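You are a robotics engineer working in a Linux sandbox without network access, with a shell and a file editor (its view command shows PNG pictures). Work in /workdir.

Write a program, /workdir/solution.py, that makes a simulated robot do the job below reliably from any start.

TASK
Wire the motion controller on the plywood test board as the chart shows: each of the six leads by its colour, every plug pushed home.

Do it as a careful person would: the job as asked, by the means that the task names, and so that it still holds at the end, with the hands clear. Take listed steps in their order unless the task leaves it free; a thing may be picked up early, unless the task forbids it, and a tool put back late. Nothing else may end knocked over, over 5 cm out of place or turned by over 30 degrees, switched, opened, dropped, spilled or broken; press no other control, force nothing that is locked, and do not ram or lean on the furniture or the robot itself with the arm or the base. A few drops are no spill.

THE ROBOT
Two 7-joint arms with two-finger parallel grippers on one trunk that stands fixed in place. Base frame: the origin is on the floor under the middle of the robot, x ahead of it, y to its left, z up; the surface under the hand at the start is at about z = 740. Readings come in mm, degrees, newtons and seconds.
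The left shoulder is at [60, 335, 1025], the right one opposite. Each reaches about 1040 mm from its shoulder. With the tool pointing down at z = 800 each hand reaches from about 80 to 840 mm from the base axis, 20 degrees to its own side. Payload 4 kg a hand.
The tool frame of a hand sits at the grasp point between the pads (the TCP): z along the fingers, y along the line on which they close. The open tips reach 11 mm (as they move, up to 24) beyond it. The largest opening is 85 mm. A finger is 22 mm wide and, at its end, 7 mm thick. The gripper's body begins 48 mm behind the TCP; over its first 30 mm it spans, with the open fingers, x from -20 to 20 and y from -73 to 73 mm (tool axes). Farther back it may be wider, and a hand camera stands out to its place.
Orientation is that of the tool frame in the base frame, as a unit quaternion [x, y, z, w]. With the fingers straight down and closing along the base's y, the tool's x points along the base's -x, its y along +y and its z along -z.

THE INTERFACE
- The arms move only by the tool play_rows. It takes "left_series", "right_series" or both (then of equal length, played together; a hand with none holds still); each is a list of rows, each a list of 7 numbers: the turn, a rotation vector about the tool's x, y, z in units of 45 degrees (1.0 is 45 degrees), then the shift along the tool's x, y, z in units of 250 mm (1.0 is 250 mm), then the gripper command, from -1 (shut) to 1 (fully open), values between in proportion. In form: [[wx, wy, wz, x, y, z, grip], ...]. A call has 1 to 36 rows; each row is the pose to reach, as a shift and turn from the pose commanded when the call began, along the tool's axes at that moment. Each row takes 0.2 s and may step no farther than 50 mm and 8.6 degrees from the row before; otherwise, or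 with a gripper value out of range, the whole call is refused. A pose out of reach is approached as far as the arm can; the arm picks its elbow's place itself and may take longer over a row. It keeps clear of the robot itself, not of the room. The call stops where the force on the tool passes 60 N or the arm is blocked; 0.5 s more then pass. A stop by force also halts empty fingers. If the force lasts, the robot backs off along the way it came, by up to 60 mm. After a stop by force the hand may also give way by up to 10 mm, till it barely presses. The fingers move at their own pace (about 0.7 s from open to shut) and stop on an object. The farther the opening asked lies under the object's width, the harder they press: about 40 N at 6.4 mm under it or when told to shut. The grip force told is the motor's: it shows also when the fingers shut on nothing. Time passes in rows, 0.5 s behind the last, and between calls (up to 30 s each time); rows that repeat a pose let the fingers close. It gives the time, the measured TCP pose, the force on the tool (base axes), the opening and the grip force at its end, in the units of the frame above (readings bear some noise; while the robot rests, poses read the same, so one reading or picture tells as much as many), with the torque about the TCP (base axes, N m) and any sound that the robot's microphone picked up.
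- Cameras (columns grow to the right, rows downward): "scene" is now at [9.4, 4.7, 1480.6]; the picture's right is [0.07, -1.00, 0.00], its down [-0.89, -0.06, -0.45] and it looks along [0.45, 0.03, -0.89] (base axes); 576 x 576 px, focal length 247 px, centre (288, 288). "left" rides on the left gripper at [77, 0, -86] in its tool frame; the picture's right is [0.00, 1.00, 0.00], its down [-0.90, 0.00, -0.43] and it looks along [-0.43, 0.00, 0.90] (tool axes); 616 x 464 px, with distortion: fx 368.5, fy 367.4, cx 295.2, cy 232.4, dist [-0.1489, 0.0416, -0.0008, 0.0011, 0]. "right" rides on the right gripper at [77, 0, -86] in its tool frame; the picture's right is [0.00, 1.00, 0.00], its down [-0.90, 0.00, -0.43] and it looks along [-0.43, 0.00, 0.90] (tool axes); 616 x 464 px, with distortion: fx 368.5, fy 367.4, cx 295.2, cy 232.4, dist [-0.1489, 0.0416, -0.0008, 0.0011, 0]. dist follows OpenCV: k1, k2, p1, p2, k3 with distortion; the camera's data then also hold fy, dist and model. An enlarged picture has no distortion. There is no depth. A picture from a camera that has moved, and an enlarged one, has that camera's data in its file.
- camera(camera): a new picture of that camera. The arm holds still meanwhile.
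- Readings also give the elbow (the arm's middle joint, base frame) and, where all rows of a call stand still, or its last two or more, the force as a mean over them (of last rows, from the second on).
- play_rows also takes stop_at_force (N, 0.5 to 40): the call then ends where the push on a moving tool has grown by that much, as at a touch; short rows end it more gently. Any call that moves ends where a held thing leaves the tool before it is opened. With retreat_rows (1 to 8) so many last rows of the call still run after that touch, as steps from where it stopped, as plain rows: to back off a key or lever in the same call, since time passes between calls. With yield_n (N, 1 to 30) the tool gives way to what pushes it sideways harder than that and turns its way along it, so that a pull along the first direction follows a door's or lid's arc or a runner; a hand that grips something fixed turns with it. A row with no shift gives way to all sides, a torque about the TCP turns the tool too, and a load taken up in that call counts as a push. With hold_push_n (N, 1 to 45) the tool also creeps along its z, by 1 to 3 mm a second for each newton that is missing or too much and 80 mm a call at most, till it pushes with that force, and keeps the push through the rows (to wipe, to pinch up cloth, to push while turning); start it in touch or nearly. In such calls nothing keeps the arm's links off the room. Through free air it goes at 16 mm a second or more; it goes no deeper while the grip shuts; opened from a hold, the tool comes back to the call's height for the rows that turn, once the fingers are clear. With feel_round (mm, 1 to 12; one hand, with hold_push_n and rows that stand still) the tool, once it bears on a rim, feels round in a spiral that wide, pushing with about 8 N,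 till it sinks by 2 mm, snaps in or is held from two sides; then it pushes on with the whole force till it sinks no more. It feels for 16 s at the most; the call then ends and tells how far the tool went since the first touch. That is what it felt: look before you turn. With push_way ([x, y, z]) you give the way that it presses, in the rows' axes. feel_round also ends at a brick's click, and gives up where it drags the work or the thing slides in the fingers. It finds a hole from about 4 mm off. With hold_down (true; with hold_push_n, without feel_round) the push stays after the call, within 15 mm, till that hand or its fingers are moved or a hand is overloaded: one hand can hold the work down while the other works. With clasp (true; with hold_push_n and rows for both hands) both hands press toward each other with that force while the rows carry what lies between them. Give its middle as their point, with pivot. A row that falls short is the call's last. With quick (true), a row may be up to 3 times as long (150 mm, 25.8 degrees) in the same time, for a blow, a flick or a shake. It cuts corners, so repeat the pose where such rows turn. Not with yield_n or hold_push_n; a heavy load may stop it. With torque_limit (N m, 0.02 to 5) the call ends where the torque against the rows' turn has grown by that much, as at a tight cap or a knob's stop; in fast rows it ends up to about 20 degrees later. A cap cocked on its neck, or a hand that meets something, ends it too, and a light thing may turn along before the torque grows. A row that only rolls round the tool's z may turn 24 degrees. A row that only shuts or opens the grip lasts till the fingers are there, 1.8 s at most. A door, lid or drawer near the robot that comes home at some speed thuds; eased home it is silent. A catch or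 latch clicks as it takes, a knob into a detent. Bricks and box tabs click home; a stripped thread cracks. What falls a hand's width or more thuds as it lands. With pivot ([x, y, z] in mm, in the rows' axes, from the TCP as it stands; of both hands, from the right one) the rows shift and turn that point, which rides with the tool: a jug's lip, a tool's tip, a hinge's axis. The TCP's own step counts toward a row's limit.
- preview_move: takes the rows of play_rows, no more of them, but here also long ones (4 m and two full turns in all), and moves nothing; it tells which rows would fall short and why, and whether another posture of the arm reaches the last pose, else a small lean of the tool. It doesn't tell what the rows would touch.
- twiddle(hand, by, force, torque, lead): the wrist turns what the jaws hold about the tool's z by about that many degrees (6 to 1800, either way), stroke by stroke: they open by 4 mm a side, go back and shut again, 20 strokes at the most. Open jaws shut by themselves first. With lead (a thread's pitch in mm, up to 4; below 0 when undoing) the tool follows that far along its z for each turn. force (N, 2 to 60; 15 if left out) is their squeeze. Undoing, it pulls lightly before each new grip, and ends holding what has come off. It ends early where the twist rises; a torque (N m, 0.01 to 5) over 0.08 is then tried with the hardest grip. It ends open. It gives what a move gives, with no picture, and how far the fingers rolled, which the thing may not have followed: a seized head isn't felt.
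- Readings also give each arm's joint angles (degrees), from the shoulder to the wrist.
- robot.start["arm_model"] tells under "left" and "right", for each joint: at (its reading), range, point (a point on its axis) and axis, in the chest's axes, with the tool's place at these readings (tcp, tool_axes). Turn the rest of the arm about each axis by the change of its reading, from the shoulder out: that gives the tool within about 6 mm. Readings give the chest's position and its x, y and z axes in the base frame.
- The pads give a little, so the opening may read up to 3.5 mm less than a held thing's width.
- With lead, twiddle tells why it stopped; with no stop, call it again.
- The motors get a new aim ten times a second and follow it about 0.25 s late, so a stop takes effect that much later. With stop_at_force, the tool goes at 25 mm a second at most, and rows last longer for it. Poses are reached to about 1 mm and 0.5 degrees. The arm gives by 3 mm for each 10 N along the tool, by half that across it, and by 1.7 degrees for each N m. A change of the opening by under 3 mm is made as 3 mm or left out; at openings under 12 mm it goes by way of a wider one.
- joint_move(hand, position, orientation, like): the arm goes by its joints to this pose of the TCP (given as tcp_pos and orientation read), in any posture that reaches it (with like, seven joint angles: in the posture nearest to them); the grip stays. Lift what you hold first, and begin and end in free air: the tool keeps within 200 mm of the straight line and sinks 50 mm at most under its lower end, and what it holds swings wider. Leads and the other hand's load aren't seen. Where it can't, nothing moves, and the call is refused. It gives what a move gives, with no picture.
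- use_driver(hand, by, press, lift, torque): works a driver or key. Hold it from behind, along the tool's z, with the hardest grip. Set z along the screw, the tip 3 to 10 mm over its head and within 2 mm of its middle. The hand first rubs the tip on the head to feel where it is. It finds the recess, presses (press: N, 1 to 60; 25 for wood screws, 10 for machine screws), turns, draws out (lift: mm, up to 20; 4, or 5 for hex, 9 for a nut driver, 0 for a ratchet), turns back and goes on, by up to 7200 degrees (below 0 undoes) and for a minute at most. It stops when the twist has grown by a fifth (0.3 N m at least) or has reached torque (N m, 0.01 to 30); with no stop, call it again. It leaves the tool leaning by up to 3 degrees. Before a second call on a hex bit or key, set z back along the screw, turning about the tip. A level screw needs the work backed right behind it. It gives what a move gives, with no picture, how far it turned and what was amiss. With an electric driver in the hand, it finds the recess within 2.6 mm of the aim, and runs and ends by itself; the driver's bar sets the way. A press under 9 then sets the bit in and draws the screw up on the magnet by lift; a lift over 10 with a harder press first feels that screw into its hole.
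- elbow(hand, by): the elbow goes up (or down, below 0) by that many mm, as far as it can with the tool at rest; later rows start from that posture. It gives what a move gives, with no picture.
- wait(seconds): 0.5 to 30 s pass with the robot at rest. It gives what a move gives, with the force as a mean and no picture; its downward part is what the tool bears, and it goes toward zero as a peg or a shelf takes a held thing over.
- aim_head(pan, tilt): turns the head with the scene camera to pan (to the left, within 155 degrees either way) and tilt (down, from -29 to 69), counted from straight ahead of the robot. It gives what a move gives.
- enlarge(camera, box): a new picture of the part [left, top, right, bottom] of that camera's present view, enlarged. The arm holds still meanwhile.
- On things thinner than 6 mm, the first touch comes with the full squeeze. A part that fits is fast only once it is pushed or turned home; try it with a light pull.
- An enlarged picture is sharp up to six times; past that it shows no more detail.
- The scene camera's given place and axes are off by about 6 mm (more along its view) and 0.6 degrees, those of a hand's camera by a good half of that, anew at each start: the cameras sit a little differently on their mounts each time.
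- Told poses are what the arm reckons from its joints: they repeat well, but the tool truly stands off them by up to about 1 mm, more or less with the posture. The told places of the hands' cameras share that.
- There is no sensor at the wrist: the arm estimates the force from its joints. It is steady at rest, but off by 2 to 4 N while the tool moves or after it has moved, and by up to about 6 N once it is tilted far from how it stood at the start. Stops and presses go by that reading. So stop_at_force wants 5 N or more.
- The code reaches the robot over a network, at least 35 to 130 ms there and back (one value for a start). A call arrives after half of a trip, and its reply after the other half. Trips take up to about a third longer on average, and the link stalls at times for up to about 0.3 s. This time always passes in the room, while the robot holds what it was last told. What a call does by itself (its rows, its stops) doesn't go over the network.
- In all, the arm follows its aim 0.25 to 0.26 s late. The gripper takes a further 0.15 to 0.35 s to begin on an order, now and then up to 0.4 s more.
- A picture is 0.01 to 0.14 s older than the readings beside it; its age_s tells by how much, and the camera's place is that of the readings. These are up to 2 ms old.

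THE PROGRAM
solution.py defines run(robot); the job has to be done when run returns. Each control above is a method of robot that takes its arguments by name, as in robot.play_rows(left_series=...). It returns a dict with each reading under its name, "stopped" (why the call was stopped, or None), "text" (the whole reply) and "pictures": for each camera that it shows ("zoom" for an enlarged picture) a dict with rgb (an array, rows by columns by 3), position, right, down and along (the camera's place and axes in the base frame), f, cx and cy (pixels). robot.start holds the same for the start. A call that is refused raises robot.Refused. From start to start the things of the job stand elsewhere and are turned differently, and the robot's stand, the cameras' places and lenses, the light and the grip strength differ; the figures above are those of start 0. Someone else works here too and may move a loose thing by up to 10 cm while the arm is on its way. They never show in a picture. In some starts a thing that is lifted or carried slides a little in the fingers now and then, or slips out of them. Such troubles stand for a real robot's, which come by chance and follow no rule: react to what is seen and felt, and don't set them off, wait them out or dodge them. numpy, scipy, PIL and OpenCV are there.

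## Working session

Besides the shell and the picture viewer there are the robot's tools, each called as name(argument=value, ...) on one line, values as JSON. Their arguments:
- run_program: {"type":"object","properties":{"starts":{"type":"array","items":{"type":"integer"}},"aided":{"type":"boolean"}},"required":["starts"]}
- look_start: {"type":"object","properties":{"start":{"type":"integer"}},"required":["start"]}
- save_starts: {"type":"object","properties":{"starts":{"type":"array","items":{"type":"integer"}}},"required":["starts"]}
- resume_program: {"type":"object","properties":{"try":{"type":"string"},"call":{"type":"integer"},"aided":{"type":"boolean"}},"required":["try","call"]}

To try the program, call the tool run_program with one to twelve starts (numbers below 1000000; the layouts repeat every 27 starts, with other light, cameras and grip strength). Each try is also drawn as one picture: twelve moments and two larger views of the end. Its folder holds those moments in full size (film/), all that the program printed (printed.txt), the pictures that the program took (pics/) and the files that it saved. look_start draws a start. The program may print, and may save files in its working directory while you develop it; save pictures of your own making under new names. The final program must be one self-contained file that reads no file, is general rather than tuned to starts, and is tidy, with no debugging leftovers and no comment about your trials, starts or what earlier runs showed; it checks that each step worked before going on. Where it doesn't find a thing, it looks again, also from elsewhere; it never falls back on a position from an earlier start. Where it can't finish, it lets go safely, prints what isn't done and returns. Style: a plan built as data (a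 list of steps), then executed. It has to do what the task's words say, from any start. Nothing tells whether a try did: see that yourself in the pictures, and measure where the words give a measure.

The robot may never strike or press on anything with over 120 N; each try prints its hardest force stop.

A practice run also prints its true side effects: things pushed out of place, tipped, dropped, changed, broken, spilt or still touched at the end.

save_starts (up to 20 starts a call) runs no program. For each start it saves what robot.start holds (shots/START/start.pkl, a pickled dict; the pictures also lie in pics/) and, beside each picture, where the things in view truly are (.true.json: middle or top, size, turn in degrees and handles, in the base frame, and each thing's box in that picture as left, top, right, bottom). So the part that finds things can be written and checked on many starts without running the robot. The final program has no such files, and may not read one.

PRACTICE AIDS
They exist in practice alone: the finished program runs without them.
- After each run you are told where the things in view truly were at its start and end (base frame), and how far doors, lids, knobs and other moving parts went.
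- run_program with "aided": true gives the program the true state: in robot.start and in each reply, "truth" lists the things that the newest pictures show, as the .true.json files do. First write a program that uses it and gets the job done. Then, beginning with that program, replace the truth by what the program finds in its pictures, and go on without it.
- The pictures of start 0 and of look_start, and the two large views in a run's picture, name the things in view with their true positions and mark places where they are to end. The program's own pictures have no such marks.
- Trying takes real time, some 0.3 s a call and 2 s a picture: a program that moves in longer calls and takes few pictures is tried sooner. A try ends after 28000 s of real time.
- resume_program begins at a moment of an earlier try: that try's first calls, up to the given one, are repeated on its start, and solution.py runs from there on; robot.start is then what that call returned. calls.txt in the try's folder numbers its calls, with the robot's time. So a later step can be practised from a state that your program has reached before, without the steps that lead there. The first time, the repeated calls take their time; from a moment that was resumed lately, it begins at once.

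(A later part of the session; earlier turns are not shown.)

View /workdir/out/a.png

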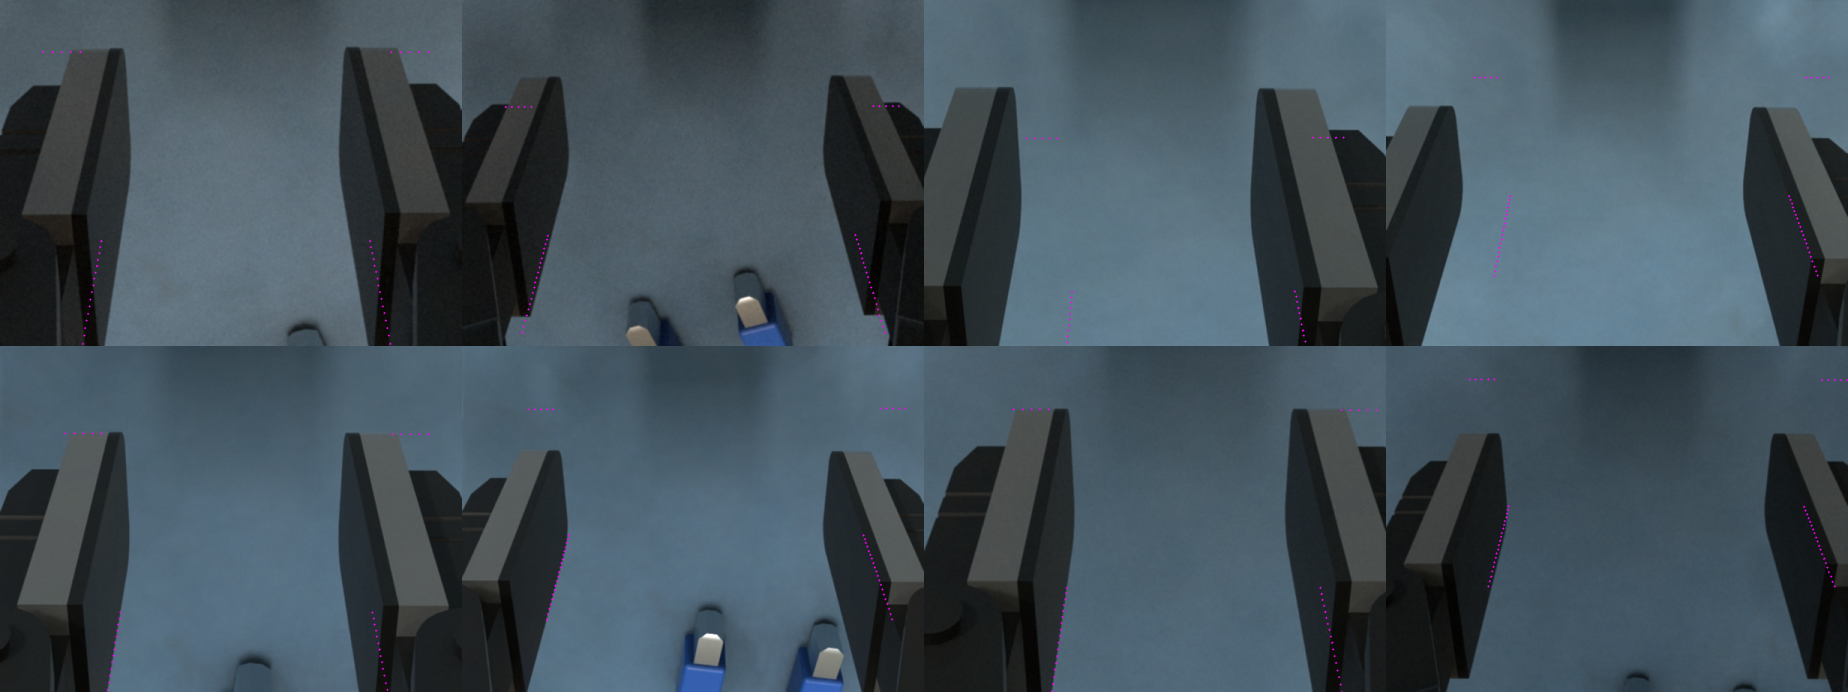

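```bash
cd /workdir; ls -la . src dev; cat src/a_base.py src/b_motion.py
```

```text
.:
total 56
drwxr-xr-x  9 agent agent  4096 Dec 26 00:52 .
drwxr-xr-x 22 root  root   4096 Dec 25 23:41 ..
drwxr-xr-x  2 agent agent  4096 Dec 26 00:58 dev
drwxr-xr-x  2 agent agent  4096 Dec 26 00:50 out
drwxr-xr-x  2 agent agent  4096 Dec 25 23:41 pics
drwxr-xr-x 17 agent agent  4096 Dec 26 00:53 runs
drwxr-xr-x 29 agent agent  4096 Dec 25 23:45 shots
-rw-r--r--  1 agent agent 19014 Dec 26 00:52 solution.py
drwxr-xr-x  2 agent agent  4096 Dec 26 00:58 src
drwxr-xr-x  3 agent agent  4096 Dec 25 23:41 start0

dev:
total 112
drwxr-xr-x 2 agent agent 4096 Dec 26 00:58 .
drwxr-xr-x 9 agent agent 4096 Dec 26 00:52 ..
-rw-r--r-- 1 agent agent 3270 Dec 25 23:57 ba.py
-rw-r--r-- 1 agent agent  915 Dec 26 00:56 common.py
-rw-r--r-- 1 agent agent 1955 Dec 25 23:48 e1.py
-rw-r--r-- 1 agent agent 1854 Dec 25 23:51 e2.py
-rw-r--r-- 1 agent agent 1707 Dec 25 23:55 e3.py
-rw-r--r-- 1 agent agent 1303 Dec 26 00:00 e4.py
-rw-r--r-- 1 agent agent  848 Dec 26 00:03 e5.py
-rw-r--r-- 1 agent agent 1237 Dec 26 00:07 e6.py
-rw-r--r-- 1 agent agent 1762 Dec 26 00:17 e7.py
-rw-r--r-- 1 agent agent 3373 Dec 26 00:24 e8.py
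-rw-r--r-- 1 agent agent 4264 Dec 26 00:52 e9.py
-rw-r--r-- 1 agent agent 1700 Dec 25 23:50 kin.py
-rw-r--r-- 1 agent agent 3461 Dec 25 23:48 lib0.py
-rw-r--r-- 1 agent agent  593 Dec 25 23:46 mont.py
-rw-r--r-- 1 agent agent  647 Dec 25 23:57 pk.py
-rw-r--r-- 1 agent agent  589 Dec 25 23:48 sheet.py
-rw-r--r-- 1 agent agent 3141 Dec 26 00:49 sim1.py
-rw-r--r-- 1 agent agent  759 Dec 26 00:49 sim2.py
-rw-r--r-- 1 agent agent 1477 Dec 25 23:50 t1.py
-rw-r--r-- 1 agent agent 1471 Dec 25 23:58 t2.py
-rw-r--r-- 1 agent agent 1101 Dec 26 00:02 t3.py
-rw-r--r-- 1 agent agent 2584 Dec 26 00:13 t4.py
-rw-r--r-- 1 agent agent 1660 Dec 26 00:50 t5.py
-rw-r--r-- 1 agent agent 3804 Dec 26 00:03 util.py
-rw-r--r-- 1 agent agent  972 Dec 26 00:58 v1.py

src:
total 44
drwxr-xr-x 2 agent agent  4096 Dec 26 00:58 .
drwxr-xr-x 9 agent agent  4096 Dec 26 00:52 ..
-rw-r--r-- 1 agent agent  1842 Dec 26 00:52 a_base.py
-rw-r--r-- 1 agent agent 11337 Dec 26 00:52 b_motion.py
-rw-r--r-- 1 agent agent  7819 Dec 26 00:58 c_picture.py
-rw-r--r-- 1 agent agent 10776 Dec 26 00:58 d_things.py
"""Wire the motion controller on the test board as its chart shows.

A lead is lifted by one plug so that the other hangs straight down.  Each hand
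then takes one hanging plug in a grasp fit for pushing, and both plugs are
steered into their sockets by the hand cameras and pushed until they snap home.
Lengths are in mm, angles in degrees, forces in newtons.
"""
import math
from collections import namedtuple

import cv2
import numpy as np
from scipy.spatial.transform import Rotation

AHEAD, LEFT, UP = np.eye(3)


class Setback(Exception):
    """A step did not have the effect that it should have."""


# ---------------------------------------------------------------- geometry

def unit(v):
    return np.asarray(v, float) / np.linalg.norm(v)


def level(v):
    """The horizontal direction of a vector."""
    return unit([v[0], v[1], 0.0])


def turn(vector):
    """The rotation matrix of a rotation vector in degrees."""
    return Rotation.from_rotvec(vector, degrees=True).as_matrix()


def turn_vector(matrix):
    return Rotation.from_matrix(matrix).as_rotvec(degrees=True)


def leaning(side, angle=0.0):
    """Tool axes with the camera on the given side and the wrist leant toward it."""
    side, a = level(side), math.radians(angle)
    x = side * math.cos(a) - UP * math.sin(a)
    z = -side * math.sin(a) - UP * math.cos(a)
    return np.column_stack([x, np.cross(z, x), z])


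def tilt_and_yaw(axes):
    """Split tool axes into a yaw about the vertical and the tilt that follows it."""
    hinge = np.cross(-UP, axes[:, 2])
    size = np.linalg.norm(hinge)
    tilt = hinge / max(size, 1e-9) * math.degrees(math.atan2(size, -axes[2, 2]))
    x = turn(-tilt) @ axes[:, 0]
    return tilt, math.degrees(math.atan2(x[1], x[0]))


def from_tilt_and_yaw(tilt, yaw):
    return turn(tilt) @ turn(UP * yaw) @ leaning(AHEAD)


# ---------------------------------------------------------------- the arms

WRIST_BACK = 310.0          # from the TCP back to the wrist joint
WRIST_REACH = 715.0         # usable distance from the shoulder to the wrist
OPEN, SHUT = 85.0, 0.0
ROWS_PER_CALL = 36
DEGREES_PER_ROW = 8.0


class Chain:
    """The joint model of one arm."""

    def __init__(self, start, hand):
        model = start['arm_model'][hand]
        chest = np.array(start['chest axes'], float).T
        origin = np.array(start['chest position'], float)
        self.at = np.array(model['at'], float)
        self.low, self.high = np.array(model['range'], float).T
        self.points = np.array(model['point']) @ chest.T + origin
        self.axes = np.array([unit(a) for a in model['axis']]) @ chest.T
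        self.tcp = chest @ model['tcp'] + origin
        self.tool = Rotation.from_matrix(chest @ np.array(model['tool_axes']).T).as_matrix()
        self.shoulder = self.points[1]

    def forward(self, angles):
        """The TCP, the tool axes, and the joints' points and axes."""
        spin, shift, points, axes = np.eye(3), np.zeros(3), [], []
        for own, point, axis in zip(turn(self.axes * (angles - self.at)[:, None]), self.points, self.axes):
            points.append(spin @ point + shift)
            axes.append(spin @ axis)
            shift = shift + spin @ (point - own @ point)
            spin = spin @ own
        return spin @ self.tcp + shift, spin @ self.tool, np.array(points), np.array(axes)

    def inverse(self, place, axes, angles):
        """The posture nearest to the given one that has this pose, or None."""
        for _ in range(40):
            tcp, tool, points, hinges = self.forward(angles)
            error = np.r_[(place - tcp) / 200, np.radians(turn_vector(axes @ tool.T))]
            if np.linalg.norm(error) < 2e-3:
                return angles if np.all((self.low < angles) & (angles < self.high)) else None
            jacobian = np.vstack([np.cross(hinges, tcp - points).T / 200, hinges.T])
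            step = np.degrees(jacobian.T @ np.linalg.solve(jacobian @ jacobian.T + 2e-3 * np.eye(6), error))
            angles = angles + step * min(1.0, 20 / np.abs(step).max())
        return None

    def elbow_up(self, place, axes):
        """The posture for this pose with the elbow on top and no joint flipped, or None."""
        to_wrist = place - WRIST_BACK * axes[:, 2] - self.shoulder
        bearing = math.degrees(math.atan2(to_wrist[1], to_wrist[0])) * np.sign(self.axes[0, 2])
        found = [self.inverse(place, axes, np.array([bearing, 30, 0, 85, 0, 65, roll], float))
                 for roll in (-120, 0, 120)]
        found = [q for q in found if q is not None and q[5] > 0]
        return max(found, key=lambda q: self.forward(q)[2][3, 2]) if found else None

    def strain(self, poses, angles):
        """How awkward it is to follow the poses from this posture; infinite if it cannot be done."""
        side, cost = np.sign(self.shoulder[1]), 0.0
        for place, axes in poses:
            following = self.inverse(place, axes, angles)
            if following is None:
                return math.inf
            points = self.forward(following)[2]
            room = np.minimum(following - self.low, self.high - following)
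            elbow_out = side * points[3, 1] - max(side * self.shoulder[1], side * points[5, 1])
            cost += (1 + (np.abs(following - angles).max() / 10) ** 2 + np.maximum(0, 12 - room).sum()
                     + max(0.0, elbow_out - 40) + 10 * (following[5] < 5))
            angles = following
        return cost


class Arm:
    """One arm, with the pose that it was last told to have."""

    def __init__(self, cell, hand):
        self.cell, self.hand = cell, hand
        self.chain = Chain(cell.robot.start, hand)
        self.outward = LEFT * np.sign(self.chain.shoulder[1])
        self.opening = min(self.width, OPEN)
        self.camera_shift = np.zeros(3)
        self.held = None
        self.take_measured_pose()

    def reading(self, name):
        return np.array(self.cell.readings[f'{self.hand}_{name}'], float)

    @property
    def width(self):
        return float(self.reading('grip_width'))

    @property
    def measured(self):
        return self.reading('tcp_pos'), Rotation.from_quat(self.reading('orientation')).as_matrix()

    def take_measured_pose(self):
        self.place, self.axes = self.measured

    def within_reach(self, place, axes):
        """The axes, leant toward the shoulder as far as it takes to reach the place."""
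        hinge = np.cross(level(place - self.chain.shoulder), UP)
        for angle in range(0, 80, 2):
            leant = turn(hinge * angle) @ axes
            if np.linalg.norm(place - WRIST_BACK * leant[:, 2] - self.chain.shoulder) <= WRIST_REACH:
                return leant
        raise Setback(f'the {self.hand} hand cannot reach {np.round(place)}')

    def routes(self, place, axes, step, rows=1):
        """Straight ways to a pose: yawing either way round, leant throughout or upright in between."""
        (tilt0, yaw0), (tilt1, yaw1) = tilt_and_yaw(self.axes), tilt_and_yaw(axes)
        short = (yaw1 - yaw0 + 180) % 360 - 180
        for yaw in (short, short - math.copysign(360, short)):
            first, last = np.r_[tilt0, yaw0], np.r_[tilt1, yaw0 + yaw]
            for corners in ([first, last], [first, first * [0, 0, 0, 1], last * [0, 0, 0, 1], last]):
                corners = np.array(corners)
                marks = np.r_[0, np.cumsum(np.linalg.norm(np.diff(corners, axis=0), axis=1) + 1e-6)]
                count = math.ceil(max(rows, marks[-1] / DEGREES_PER_ROW, np.linalg.norm(place - self.place) / step))
                shares = np.arange(1, count + 1) / count
                angles = np.column_stack([np.interp(shares * marks[-1], marks, c) for c in corners.T])
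                yield [(self.place + (place - self.place) * s, from_tilt_and_yaw(a[:3], a[3]))
                       for s, a in zip(shares, angles)]

    def route(self, place, axes, step, rows=1):
        """The easiest straight way to a pose, or None if the joints allow none."""
        angles, best, least = self.reading('joint angles'), None, math.inf
        for poses in self.routes(place, axes, step, rows):
            cost = self.chain.strain(poses, angles)
            if cost < least:
                best, least = poses, cost
            if least < 3 * len(poses):
                break
        return best

    def rows(self, poses):
        return [[*(turn_vector(self.axes.T @ axes) / 45).tolist(), *(self.axes.T @ (place - self.place) / 250).tolist(),
                 2 * self.opening / OPEN - 1] for place, axes in poses]

    def move(self, place=None, axes=None, step=40.0, **options):
        place = self.place if place is None else place
        return self.cell.move({self: (place, self.axes if axes is None else axes)}, step, **options)

    def grip(self, opening):
        self.opening = opening
        return self.cell.play({self: [(self.place, self.axes)] * 2})

    def swing_to(self, place, axes):
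        """Go to a pose by the joints, ending with the elbow on top."""
        posture = self.chain.elbow_up(place, axes)
        if posture is None:
            raise Setback(f'the {self.hand} arm has no posture for {np.round(place)}')
        self.cell.call('joint_move', hand=self.hand, position=place.tolist(),
                       orientation=Rotation.from_matrix(axes).as_quat().tolist(), like=posture.tolist())
        self.take_measured_pose()

    def look(self, at=None, field=None):
        """A picture from this hand, or an enlarged one that shows `field` mm around a point."""
        return self.cell.look(self.hand, at, field, self.measured[1] @ self.camera_shift)


class Cell:
    """The robot: its two arms, its cameras and its latest readings."""

    def __init__(self, robot):
        self.robot, self.readings = robot, robot.start
        self.left, self.right = self.arms = Arm(self, 'left'), Arm(self, 'right')
        self.table_colour = {}

    def other(self, arm):
        return self.right if arm is self.left else self.left

    def call(self, tool, **arguments):
        try:
            self.readings = getattr(self.robot, tool)(**arguments)
        except self.robot.Refused as refusal:
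            raise Setback(f'{tool} was refused: {refusal}') from None
        return self.readings

    def play(self, series, **options):
        """Play equally long lists of poses, one for each arm that moves, till they end or are stopped."""
        length = len(next(iter(series.values())))
        size = math.ceil(length / math.ceil(length / ROWS_PER_CALL))
        for first in range(0, length, size):
            part = {arm: poses[first:first + size] for arm, poses in series.items()}
            reply = self.call('play_rows', **{f'{arm.hand}_series': arm.rows(p) for arm, p in part.items()}, **options)
            for arm, poses in part.items():
                arm.place, arm.axes = poses[-1]
                place, axes = arm.measured
                if (reply['stopped'] or np.linalg.norm(place - arm.place) > 3
                        or np.linalg.norm(turn_vector(axes @ arm.axes.T)) > 2):
                    arm.take_measured_pose()
            if reply['stopped']:
                break
        return reply

    def move(self, goals, step=40.0, **options):
        """Move one arm or both in straight lines; only a stop that was asked for is in order."""
        series = {arm: arm.route(*goal, step) for arm, goal in goals.items()}
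        if all(series.values()):
            rows = max(map(len, series.values()))
            series = {arm: poses if len(poses) == rows else arm.route(*goals[arm], step, rows)
                      for arm, poses in series.items()}
        if not all(series.values()):
            raise Setback('the joints allow no straight way')
        reply = self.play(series, **options)
        if reply['stopped'] and 'stop_at_force' not in options:
            raise Setback(reply['stopped'])
        return reply

    def look(self, camera, at=None, field=None, shift=np.zeros(3)):
        if at is None:
            return Picture(self.robot.camera(camera=camera)['pictures'][camera], shift, self.table_colour.get(camera))
        view = self.view(camera, shift)
        size = np.array(view.size, float)
        half = size / 2 * np.clip(field * view.scale(at) / size[1], 1 / 6, 1)
        middle = np.clip(view.project(at), half, size - half)
        reply = self.robot.enlarge(camera=camera, box=np.r_[middle - half, middle + half].tolist())
        return Picture(reply['pictures']['zoom'], shift, self.table_colour.get(camera))

    def view(self, camera, shift):
        """Where a camera now is, reckoned from its first picture without taking another."""
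        if camera == 'scene':
            return self.overview
        start, (place, axes) = self.robot.start, getattr(self, camera).measured
        moved = axes @ Rotation.from_quat(start[camera + '_orientation']).as_matrix().T
        data = dict(start['pictures'][camera])
        data['position'] = place + moved @ (np.array(data['position']) - start[camera + '_tcp_pos'])
        data.update({name: moved @ data[name] for name in ('right', 'down', 'along')})
        return Picture(data, shift)
```

```bash
cd /workdir; cat src/c_picture.py src/d_things.py; cat dev/common.py dev/v1.py dev/e9.py
```

```text
# ---------------------------------------------------------------- pictures

# Tints are log(R/G) and log(B/G) less those of the table, which cancels shadows and colour casts.
TINTS = {'table': (0.0, 0.0), 'neutral': (0.21, -0.21), 'plywood': (0.33, -0.5), 'teal': (-0.18, -0.24),
         'red': (1.3, -0.35), 'green': (-0.42, -0.66), 'blue': (-0.28, 0.4), 'yellow': (0.41, -1.2)}


class Picture:
    """A camera's picture together with the camera's place."""

    def __init__(self, data, shift=np.zeros(3), table_colour=None):
        self.rgb = cv2.GaussianBlur(np.asarray(data['rgb'], np.float32), (0, 0), 0.8)
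        self.size = self.rgb.shape[1::-1]
        self.place = np.array(data['position'], float) + shift
        self.axes = np.column_stack([data['right'], data['down'], data['along']]).astype(float)
        self.focal = np.array([data['f'], data.get('fy', data['f'])], float)
        self.centre = np.array([data['cx'], data['cy']], float)
        self.lens = np.array(data.get('dist', np.zeros(5)), float)
        self.table_colour = table_colour

    def scale(self, points):
        """Pixels per mm at the depth of the points."""
        return self.focal[0] / np.maximum((points - self.place) @ self.axes[:, 2], 1.0)

    def project(self, points):
        seen = (points - self.place) @ self.axes
        flat = seen[..., :2] / np.maximum(seen[..., 2:], 1.0)
        r2 = np.minimum((flat ** 2).sum(-1, keepdims=True), 2.0)
        return flat * (1 + self.lens[0] * r2 + self.lens[1] * r2 ** 2) * self.focal + self.centre

    def shows(self, points, margin=3):
        pixels = self.project(points)
        return np.all((pixels > margin) & (pixels < np.array(self.size) - 1 - margin), axis=-1)

    def sample(self, image, points):
        """The values that an image of this view has at a two-dimensional array of points."""
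        pixels = self.project(points).astype(np.float32)
        return cv2.remap(image, pixels, None, cv2.INTER_LINEAR, borderMode=cv2.BORDER_REPLICATE)

    def colour_at(self, points):
        """The typical log colour at the points, taken from the bluer half of them."""
        colours = np.log(self.sample(self.rgb, points)[self.shows(points)] + 3)
        blueness = colours[:, 2] - colours[:, 0]
        return np.median(colours[blueness >= np.percentile(blueness, 30)], axis=0)

    def darkness(self):
        return -np.log(self.rgb.mean(2) + 5) / 0.6

    def likeness(self, colour):
        """For each pixel, from 0 to 1, how surely it has the named colour."""
        logs = np.log(cv2.GaussianBlur(self.rgb, (0, 0), 0.8) + 3) - self.table_colour
        tint = logs[..., [0, 2]] - logs[..., [1]]
        own = np.array(TINTS.get(colour, TINTS['neutral']))
        like = np.ones(tint.shape[:2])
        for other in map(np.array, TINTS.values()):
            if np.any(other != own):
                share = (tint - other) @ (own - other) / np.sum((own - other) ** 2)
                like = np.minimum(like, (share - 0.3) / 0.4)
        if colour in ('white', 'black'):
            table = self.likeness('table') + 1e-4
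            bright = logs.mean(2) - cv2.blur(logs.mean(2) * table, (61, 61)) / cv2.blur(table, (61, 61))
            like = np.minimum(like, 0.5 + (bright + 0.15) / 0.3 * (1 if colour == 'white' else -1))
        return np.clip(like, 0, 1).astype(np.float32)


# A shape is known by its outline in a view: points on it, their outward directions and their tangents.
Outline = namedtuple('Outline', 'points outward along')
Pose = namedtuple('Pose', 'place axes')


def joined(outlines):
    return Outline(*map(np.vstack, zip(*outlines)))


def straight_edge(start, end, outward, spacing=1.5):
    count = max(1, round(np.linalg.norm(end - start) / spacing))
    points = start + (end - start) * ((np.arange(count) + 0.5) / count)[:, None]
    return Outline(points, np.tile(unit(outward), (count, 1)), np.tile(unit(end - start), (count, 1)))


def grid(*spans):
    """All combinations of offsets, each given as (reach, step)."""
    steps = [np.arange(-round(reach / step), round(reach / step) + 1) * step for reach, step in spans]
    return np.stack(np.meshgrid(*steps, indexing='ij'), -1).reshape(-1, len(spans))


def contrast(picture, like, outline, shifts, inside=1.5, outside=1.5):
    """For each shift of an outline, how much more `like` there is just inside it than just outside."""
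    scores = []
    for some in np.array_split(shifts, 1 + len(shifts) // 4000):
        points = outline.points + some[:, None]
        step = (picture.sample(like, points - inside * outline.outward)
                - picture.sample(like, points + outside * outline.outward))
        scores.append(np.clip(step, -1, 1).mean(1))
    return np.concatenate(scores)


def find_edges(picture, like, outline, reach):
    """Where the picture's edge lies outward of each outline point, and how clear that edge is."""
    pixel = 1 / np.median(picture.scale(outline.points))
    step = pixel / 2
    gate = round(max(0.3, 1.5 * pixel) / step)
    offsets = np.arange(-round(reach / step) - gate - 2, round(reach / step) + gate + 3) * step
    points = outline.points[:, None] + offsets[:, None] * outline.outward[:, None]
    colours, likes = picture.sample(picture.rgb, points), picture.sample(like, points)
    slope = np.linalg.norm(np.gradient(colours, axis=1), axis=2)[:, gate:-gate]
    clear = np.clip(likes[:, :-2 * gate] - likes[:, 2 * gate:], 0, 1)
    rows, best = np.arange(len(slope)), 1 + (np.sqrt(slope) * clear)[:, 1:-1].argmax(1)
    for _ in range(2):
        best = np.clip(best - 1 + np.argmax([slope[rows, best + k] for k in (-1, 0, 1)], axis=0), 1, slope.shape[1] - 2)
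    before, top, after = (slope[rows, best + k] for k in (-1, 0, 1))
    between = np.clip((after - before) / np.maximum(2 * (2 * top - before - after), 1e-6), -0.5, 0.5)
    return offsets[gate + best] + between * step, clear[rows, best] * picture.shows(outline.points), pixel


def fit_outline(views, outline_of, pose, leeway, reaches=(2.5, 1.5, 0.8, 0.5)):
    """Move a pose till the shape's outline lies on the edges of the views.

    `leeway` is how far the pose may be off along and about its own axes.
    Returns the pose and the share of the outline that has found an edge.
    """
    first, stiffness = pose, np.diag(1 / np.r_[leeway[:3], np.radians(leeway[3:])] ** 2)
    for reach in reaches:
        rows, gaps, clear, noise = [], [], [], []
        for picture, like in views:
            outline = outline_of(picture, pose)
            offset, clarity, pixel = find_edges(picture, like, outline, reach)
            normal = np.cross(outline.points - picture.place, outline.along)
            normal /= np.linalg.norm(normal, axis=1, keepdims=True)
            rows.append(np.hstack([normal @ first.axes, np.cross(outline.points - pose.place, normal) @ first.axes]))
            gaps.append(offset * (normal * outline.outward).sum(1))
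            clear.append(np.clip((clarity - 0.15) / 0.35, 0, 1))
            noise.append(np.full(len(offset), max(0.1, 0.7 * pixel)))
        rows, gaps, clear, noise = np.vstack(rows), *map(np.concatenate, (gaps, clear, noise))
        moved = np.r_[(pose.place - first.place) @ first.axes, np.radians(turn_vector(first.axes.T @ pose.axes))]
        change = np.zeros(6)
        for tolerance in (reach, reach / 2, reach / 4, reach / 6, reach / 8):
            weight = clear / (1 + ((gaps - rows @ change) / np.maximum(noise, tolerance)) ** 2) ** 2 / (2 * noise) ** 2
            change = np.linalg.solve((rows.T * weight) @ rows + stiffness, (rows.T * weight) @ gaps - stiffness @ moved)
        pose = Pose(pose.place + first.axes @ change[:3], turn(first.axes @ np.degrees(change[3:])) @ pose.axes)
    return pose, float(np.mean((clear > 0.3) & (np.abs(gaps - rows @ change) < 2.5 * noise)))


# ---------------------------------------------------------------- the things and how they are found

# A plug's pose lies in the front face of its body: x across its width, y across its height, z along its nose.
PlugKind = namedtuple('PlugKind', 'width height rounding nose hole')
BLOCK = PlugKind(width=14.0, height=15.0, rounding=1.2, nose=13.0, hole=(8.6, 12.6))
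JACK = PlugKind(width=12.0, height=13.0, rounding=3.5, nose=14.0, hole=(4.3,))
BARREL = PlugKind(width=12.0, height=13.0, rounding=3.5, nose=10.0, hole=(6.3,))
BODY_LENGTH, SLEEVE_LENGTH = 26.0, 9.0

# The board's pose lies in the middle of the controller's row of sockets.
SOCKETS = {'X': (0, 105, 0), 'Y': (0, 63, 0), 'Z': (0, 21, 0),
           'LIMIT': (0, -21, 0), 'PROBE': (0, -63, 0), 'POWER': (0, -105, 0),
           'Z MOTOR': (110, 146, 30), 'X MOTOR': (110, 88, 30), 'Y MOTOR': (110, 30, 30),
           'SUPPLY': (104, -32, 6), 'SENSOR': (108, -92, -2), 'PLATE': (104, -148, -8)}
BOARD_HEIGHT = 42.0         # of the controller's top over the table
BOARD_AND_CHART = np.array([[-55, -185], [330, 185]])

# The chart, in the order in which the left hand always leans over sockets that are still empty.
Lead = namedtuple('Lead', 'colour kind controller device')
CHART = [Lead('white', JACK, 'PROBE', 'PLATE'),
         Lead('yellow', JACK, 'LIMIT', 'SENSOR'),
         Lead('black', BARREL, 'POWER', 'SUPPLY'),
         Lead('green', BLOCK, 'Y', 'Y MOTOR'),
         Lead('red', BLOCK, 'X', 'X MOTOR'),
         Lead('blue', BLOCK, 'Z', 'Z MOTOR')]

FINGER_TIP, FINGER_HALF_WIDTH, FINGER_THICKNESS = 24.5, 11.0, 7.0


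def plug_outline(kind):
    """The outline of a plug's body and of the sleeve behind it."""
    half = np.array([kind.width, kind.height, BODY_LENGTH]) / 2 - kind.rounding
    core = grid(*[(1, 1)] * 3)
    core = core[np.all(core != 0, axis=1)] * half - [0, 0, BODY_LENGTH / 2]

    def outline(picture, pose):
        corners = pose.place + core @ pose.axes.T
        middle, nose = corners.mean(0), pose.axes[:, 2]
        ring = cv2.convexHull(picture.project(corners).astype(np.float32), returnPoints=False)[:, 0]
        edges = []
        for start, end in zip(corners[ring], corners[np.roll(ring, -1)]):
            outward = unit(np.cross(start - picture.place, end - start))
            outward *= np.sign(outward @ (start - middle))
            edges.append(straight_edge(start + kind.rounding * outward, end + kind.rounding * outward, outward))
        body = joined(edges)
        side = unit(np.cross(middle - picture.place, nose))
        backward = np.cross(unit(middle - picture.place), side)
        bare = (np.abs((body.points - middle) @ side) > 4.8) | (body.outward @ backward < 0.3)
        end = pose.place - nose * (BODY_LENGTH + SLEEVE_LENGTH)
        sleeve = [straight_edge(end + s * 3.0, end + s * 3.5 + nose * 4.5, s) for s in (side, -side)]
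        return joined([Outline(*(part[bare] for part in body)), *sleeve])
    return outline


def socket_outline(sockets):
    """The outline of the holes of sockets, each given as its place in the pose's axes and its size."""
    parts = []
    for place, hole in sockets:
        if len(hole) == 2:
            for out, along in ((AHEAD, LEFT), (-AHEAD, LEFT), (LEFT, AHEAD), (-LEFT, AHEAD)):
                middle, half = place + out * np.r_[hole, 0] / 2, along * (np.r_[hole, 0] / 2 - 0.6)
                parts.append(straight_edge(middle - half, middle + half, out))
        else:
            out = turn(np.arange(0, 360, 15)[:, None] * UP) @ AHEAD
            parts.append(Outline(place + out * hole[0] / 2, out, np.cross(UP, out)))
    own = joined(parts)
    return lambda picture, pose: Outline(pose.place + own.points @ pose.axes.T, own.outward @ pose.axes.T,
                                         own.along @ pose.axes.T)


def finger_outline(opening):
    """The outline of the fingertips as their own hand's camera sees them."""
    x, tip, parts = FINGER_HALF_WIDTH, FINGER_TIP, []
    for s in (-1, 1):
        inner, outer = s * opening / 2, s * (opening / 2 + FINGER_THICKNESS)
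        for start, end, out in (((x, inner + s, tip), (x, outer - s, tip), (0, 0, 1)),
                                ((-x, inner, tip - 4), (-x, inner, tip - 24), (0, -s, 0))):
            parts.append(straight_edge(np.array(start), np.array(end), out, 1.0))
    own = joined(parts)
    return lambda picture, pose: Outline(pose.place + own.points @ pose.axes.T, own.outward @ pose.axes.T,
                                         own.along @ pose.axes.T)


def fit_fingers(picture, tool, opening):
    """The pose at which a hand's camera sees its own fingertips, and how well they fit."""
    like, outline = picture.likeness('neutral'), finger_outline(opening)
    shifts = grid((14, 1.5), (12, 1.5), (14, 1.5)) @ tool.axes.T
    best = shifts[contrast(picture, like, outline(picture, tool), shifts, 2.0, 2.0).argmax()]
    return fit_outline([(picture, like)], outline, Pose(tool.place + best, tool.axes), [20] * 3 + [0.01] * 3,
                       (3, 3, 1.5, 0.8, 0.5))


def spot_board(picture, table_z):
    """The board's rough pose from the teal controller with plywood around it, and how sure that is."""
    x, y = np.meshgrid(np.arange(300, 900, 2.0), np.arange(-400, 500, 2.0), indexing='ij')
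    points = np.dstack([x, y, np.full_like(x, table_z + BOARD_HEIGHT)])
    teal, wood = np.zeros((2, 81, 181), np.float32)
    teal[16:47, 30:151] = 1
    wood[48:57, 15:166] = wood[11:47, 12:26] = wood[11:47, 155:169] = 1
    score = sum(cv2.filter2D(picture.sample(picture.likeness(colour), points), -1, mask / mask.sum())
                for colour, mask in (('teal', teal), ('plywood', wood))) / 2
    return Pose(points.reshape(-1, 3)[score.argmax()], np.eye(3)), float(score.max())


def fit_board(pictures, board):
    """The board's pose from the holes of all its sockets, and how well they fit."""
    outline = socket_outline([(np.array(SOCKETS[name], float), lead.kind.hole)
                              for lead in CHART for name in (lead.controller, lead.device)])
    views = [(picture, picture.darkness()) for picture in pictures]
    for span, yaws in (((30, 2.0), (0,)), ((4, 1.0), np.arange(-3, 3.1, 0.75))):
        shifts, trials = grid(span, span, (6, 3)), []
        for yaw in yaws:
            axes = turn(UP * yaw) @ board.axes
            few = Outline(*(part[::3] for part in outline(None, Pose(board.place, axes))))
            score = sum(contrast(picture, like, few, shifts, 2.0, span[1]) for picture, like in views)
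            trials.append((score.max(), Pose(board.place + shifts[score.argmax()], axes)))
        board = max(trials, key=lambda trial: trial[0])[1]
    return fit_outline(views, outline, board, [10, 10, 10, 0.01, 0.01, 3], (2.0, 1.5, 1.0, 1.0))


def fit_socket(pictures, socket, hole):
    """A socket's pose from close pictures, near where it is expected, and how well it fits."""
    outline, trials = socket_outline([(np.zeros(3), hole)]), []
    shifts = grid((7, 0.5), (7, 0.5), (4, 1))
    for sign in (1, -1):                      # a hole is dark unless it mirrors a lamp
        views = [(picture, sign * picture.darkness()) for picture in pictures]
        score = sum(contrast(picture, cv2.GaussianBlur(like, (0, 0), 0.2 * picture.scale(socket.place)),
                             outline(picture, socket), shifts, 0.8, 0.35) for picture, like in views)
        trials.append((score.max() * (1 if sign > 0 else 0.6), views, shifts[score.argmax()]))
    _, views, shift = max(trials, key=lambda trial: trial[0])
    return fit_outline(views, outline, Pose(socket.place + shift, socket.axes), [5, 5, 3, 0.01, 0.01, 0.5],
                       (0.8, 0.5, 0.4))


def lying(centre, yaw):
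    """The pose of a plug that lies with its body's centre at a place."""
    nose = turn(UP * yaw) @ AHEAD
    return Pose(centre + nose * BODY_LENGTH / 2, np.column_stack([np.cross(UP, nose), UP, nose]))


def spot_plugs(picture, lead, table_z, allowed):
    """The plugs of a lead that lie on the table where `allowed` holds, with their scores, best first."""
    like, table = picture.likeness(lead.colour), picture.likeness('table')
    x, y = np.meshgrid(np.arange(150, 1100, 1.5), np.arange(-750, 850, 1.5), indexing='ij')
    points = np.dstack([x, y, np.full_like(x, table_z + lead.kind.height / 2)])
    flat = picture.sample(like, points) * picture.shows(points) * allowed(points)
    near = cv2.dilate(flat, np.ones((7, 7)))
    blob = cv2.GaussianBlur(flat, (0, 0), 3) - cv2.blur(flat, (31, 31))
    blob *= cv2.blur(picture.sample(table, points), (31, 31)) > 0.3
    outline, shifts, found = plug_outline(lead.kind), grid((7.5, 1.5), (7.5, 1.5), (0, 1)), []
    for _ in range(8):
        row, column = np.unravel_index(blob.argmax(), blob.shape)
        if blob[row, column] < 0.25:
            break
        cv2.circle(blob, (int(column), int(row)), 8, 0, -1)
        trials = []
        for yaw in range(0, 360, 12):
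            pose = lying(points[row, column], yaw)
            score = contrast(picture, like, outline(picture, pose), shifts, 2.0, 2.0)
            place = pose.place + shifts[score.argmax()]
            probes = (place + np.outer([-42, -48, -54, 22, 28, 34], pose.axes[:, 2]) - points[0, 0])[:, :2] / 1.5
            cord = near[tuple(np.clip(np.round(probes), 0, np.array(near.shape) - 1).astype(int).T)]
            trials.append((score.max() + 0.15 * (cord[:3].mean() - cord[3:].mean() - 1), Pose(place, pose.axes)))
        found.append(max(trials, key=lambda trial: trial[0]))
    kept = []
    for score, pose in sorted(found, key=lambda trial: -trial[0]):
        if score > 0.4 and all(np.linalg.norm(centre_of(pose) - centre_of(other)) > 12 for _, other in kept):
            kept.append((score, pose))
    return kept[:2]


def centre_of(plug):
    return plug.place - plug.axes[:, 2] * BODY_LENGTH / 2


def fit_plug(picture, lead, expected, spans, leeway):
    """A plug's pose near an expected one, and how well it fits.

    `spans` are the (reach, step) of the search across the view and along it.
    """
    like, outline = picture.likeness(lead.colour), plug_outline(lead.kind)
    along = unit(centre_of(expected) - picture.place)
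    across = unit(np.cross(picture.axes[:, 1], along))
    frame = np.column_stack([across, np.cross(along, across), along])
    pose = expected
    for across_span, along_span in (spans, ((3, 0.75), (12, 3))):
        shifts = grid(across_span, across_span, along_span) @ frame.T
        gap = max(1.0, across_span[1])
        pose = Pose(pose.place + shifts[contrast(picture, like, outline(picture, pose), shifts, gap, gap).argmax()],
                    pose.axes)
    return fit_outline([(picture, like)], outline, pose, leeway, (3, 3, 2, 1.2, 0.8, 0.5))


import pickle,glob,json,sys,time,os
for f in sorted(glob.glob('/workdir/src/[a-f]_*.py')): exec(compile(open(f).read(),f,'exec'))
np.set_printoptions(precision=2, suppress=True, linewidth=200)
def load(f):
    d=pickle.load(open(f,'rb')); p=Picture.__new__(Picture); p.__dict__.update(d); p.rgb=p.rgb.astype('f4'); return p
def truths(s): return json.load(open(f'/workdir/shots/{s%27}/pics/000_scene.true.json'))['things']
def sheet(ims,n,out,sc=1):
    ims=[cv2.resize(np.clip(i,0,255).astype('u1'),None,fx=sc,fy=sc,interpolation=cv2.INTER_AREA) for i in ims]
    ims=[i if i.ndim==3 else np.dstack([i]*3) for i in ims]
    H=max(i.shape[0] for i in ims);W=max(i.shape[1] for i in ims)
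    ims=[cv2.copyMakeBorder(i,0,H-i.shape[0],0,W-i.shape[1],0) for i in ims]
    while len(ims)%n: ims.append(np.zeros_like(ims[0]))
    cv2.imwrite(out,np.vstack([np.hstack(ims[i:i+n]) for i in range(0,len(ims),n)])[...,::-1])
exec(open('/workdir/dev/common.py').read())
def draw(pic,outline,im=None,col=(255,0,255)):
    im=np.ascontiguousarray(np.clip(pic.rgb*1.4,0,255)) if im is None else im
    for u,v in pic.project(outline.points): cv2.circle(im,(int(round(u*16)),int(round(v*16))),16,col,-1,shift=4)
    return im
def ld(f):
    p=load(f); p.rgb=cv2.GaussianBlur(p.rgb,(0,0),0.8); return p
if __name__=='__main__':
  ims=[]
  for s in (3,12,19,22):
    for h in ('right','left'):
        for w in (30,50):
            p=ld(f'runs/011_start{s}/{h}_f{w}.pkl'); tool=Pose(*p.tool)
            p.table_colour=p.colour_at((tool.place+tool.axes[:,2]*20+grid((12,2),(6,2),(0,1))@tool.axes.T)[None])
            t=time.time(); pose,q=fit_fingers(p,tool,p.width)
            print(s,h,w,p.width,np.exp(p.table_colour),(tool.place-pose.place)@tool.axes,round(q,2),round(time.time()-t,2))
            if s in (3,22): ims.append(draw(p,finger_outline(p.width)(p,pose)))
  sheet(ims,4,'out/a.png',0.75)
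import pickle, time
np.set_printoptions(precision=1, suppress=True, linewidth=200)
def keep(name, pic, arm=None):
    d = dict(pic.__dict__); d['rgb'] = d['rgb'].astype('u1')
    if arm: d['tool'] = arm.measured; d['width'] = arm.width
    pickle.dump(d, open(name + '.pkl', 'wb'))
def st(tag, a):
    print(tag, a.hand, 't', a.cell.readings['time_s'], a.measured[0], a.reading('joint angles'), a.reading('elbow'), [l for l in a.cell.readings['text'].split('\n') if not l.startswith(('left', 'right', 'chest', 'head', 'time'))])
def run(robot):
    c = Cell(robot); L, R = c.arms
    truth = robot.start['truth']; truth = truth['things'] if isinstance(truth, dict) else truth
    parks = {L: np.array([480, 340, 1060.]), R: np.array([480, -290, 1060.])}
    for a in c.arms:
        st('start', a); a.swing_to(parks[a], leaning(LEFT)); st('park', a)
    c.call('aim_head', pan=4, tilt=52)
    c.overview = c.look('scene'); keep('scene', c.overview)
    pic = c.overview
    X, Y = np.meshgrid(np.arange(300, 900, 2.), np.arange(-400, 500, 2.), indexing='ij')
    uv = pic.project(np.dstack([X, Y, X * 0 + 782])).astype('f4'); o = cv2.remap(pic.rgb, uv[..., 0], uv[..., 1], 1); Lg = np.log(o + 3)
    r = Lg - np.median(Lg[(X < 480) & (Y > -200) & (Y < 300)], 0); ch = np.dstack([r[..., 0] - r[..., 1], r[..., 2] - r[..., 1]])
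    teal = np.exp(-((ch - [-0.16, -0.22]) ** 2).sum(2) / (2 * .1 ** 2)); wood = np.exp(-((ch - [0.32, -0.43]) ** 2).sum(2) / (2 * .15 ** 2))
    k = np.zeros((81, 181), 'f4'); k[25:56, 30:151] = 1; k /= k.sum()
    k2 = np.zeros((81, 181), 'f4'); k2[57:66, 15:166] = 1; k2[20:56, 12:26] = 1; k2[20:56, 155:169] = 1; k2 /= k2.sum()
    sc = cv2.filter2D(teal.astype('f4'), -1, k) + cv2.filter2D(wood.astype('f4'), -1, k2)
    i, j = np.unravel_index(sc.argmax(), sc.shape); B = np.array([X[i, j] + 18, Y[i, j], 782]); print('board', B)
    for n, off in dict(sl=(20, 260, -40), sr=(20, -260, -40), sm=(30, 0, 0)).items():
        keep(n, c.look('scene', B + off, 520))
    for a, side in ((R, -AHEAD), (L, LEFT)):
        S = B * [1, 1, 0] + [-150, 0, 830]
        a.move(S + a.outward * 20, leaning(LEFT)); st('cal', a)
        keep(a.hand + '_wide85', a.look(), a)
        a.grip(50); keep(a.hand + '_f50', a.look(a.measured[0] + a.axes[:, 2] * 15, 60), a)
        a.grip(30); keep(a.hand + '_f30', a.look(a.measured[0] + a.axes[:, 2] * 18, 45), a)
        a.grip(85)
        a.move(S + UP * 100, leaning(side, 35))
        if a is R:
            a.move(B + [-70, 0, 130]); st('survey', a); keep('right_s0', a.look(), a)
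            for n, p in dict(X=(0, 105, 0), LIMIT=(0, -21, 0), POWER=(0, -105, 0)).items():
                a.move(B + p + [-8, 0, 65]); st(n, a); keep('right_' + n, a.look(B + p, 45), a)
            a.move(B + [-150, -100, 180], leaning(side))
        else:
            a.move(B + [60, 90, 180]); st('survey', a); keep('left_s0', a.look(), a)
            a.move(B + [60, 30, 150], leaning([-1, 1, 0], 35)); st('survey', a); keep('left_s1', a.look(), a)
            for n, p in dict(PLATE=(104, -148, -8), SENSOR=(108, -92, -2), SUPPLY=(104, -32, 6), YM=(110, 30, 30), ZM=(110, 146, 30)).items():
                s = LEFT if p[2] > 20 else unit([-.5, .87, 0])
                a.move(B + p + [0, 0, 120], leaning(s, 35))
                a.move(B + p + [0, 0, 70] + 8 * s); st(n, a); keep('left_' + n, a.look(B + p, 45), a)
            a.move(a.place + UP * 100)
        a.move(parks[a], leaning(LEFT)); st('park', a)
    for col in ('white', 'red', 'blue', 'green', 'black', 'yellow'):
        ts = [t for t in truth if t['name'] == col + ' plug']; ld = [t for t in truth if t['name'] == col + ' lead']
        if not ld: continue
        P = np.array(min((t['centre'] for t in ts), key=lambda p: p[0]) if ts else ld[0]['corners'][0], float)
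        a = L if P[1] > B[1] else R
        nose = level(np.mean([t['centre'] for t in ts], 0) - ld[0]['centre']) if ts else -a.outward
        p = P * [1, 1, 0] + [0, 0, 850]
        try:
            a.move(p + UP * 60, a.within_reach(p + UP * 60, leaning(nose))); a.move(p, a.within_reach(p, leaning(nose))); st(col, a)
            keep('pick_' + col, a.look(), a); a.move(p + UP * 60, a.within_reach(p + UP * 60, leaning(nose)))
        except Setback as e: print(col, e)
```

```bash
cd /workdir; python3 dev/pk.py out/a.png 3 0.9 runs/011_start3/right_f30.pkl runs/011_start3/right_f50.pkl runs/011_start3/right_wide85.pkl runs/011_start22/left_f30.pkl runs/011_start22/left_f50.pkl runs/011_start22/left_wide85.pkl; cat dev/pk.py
```

```text
import sys,cv2,numpy as np,pickle
out,n,sc=sys.argv[1],int(sys.argv[2]),float(sys.argv[3])
ims=[]
for f in sys.argv[4:]:
    im=np.ascontiguousarray(pickle.load(open(f,'rb'))['rgb'][...,::-1])
    im=cv2.resize(im,None,fx=sc,fy=sc,interpolation=cv2.INTER_AREA if sc<1 else cv2.INTER_CUBIC)
    cv2.putText(im,f.split('/')[-1][:-4],(4,16),0,0.55,(0,255,255),2)
    ims.append(im)
H=max(i.shape[0] for i in ims);W=max(i.shape[1] for i in ims)
ims=[cv2.copyMakeBorder(i,0,H-i.shape[0],0,W-i.shape[1],0) for i in ims]
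while len(ims)%n: ims.append(np.zeros_like(ims[0]))
cv2.imwrite(out,np.vstack([np.hstack(ims[i:i+n]) for i in range(0,len(ims),n)]))
```

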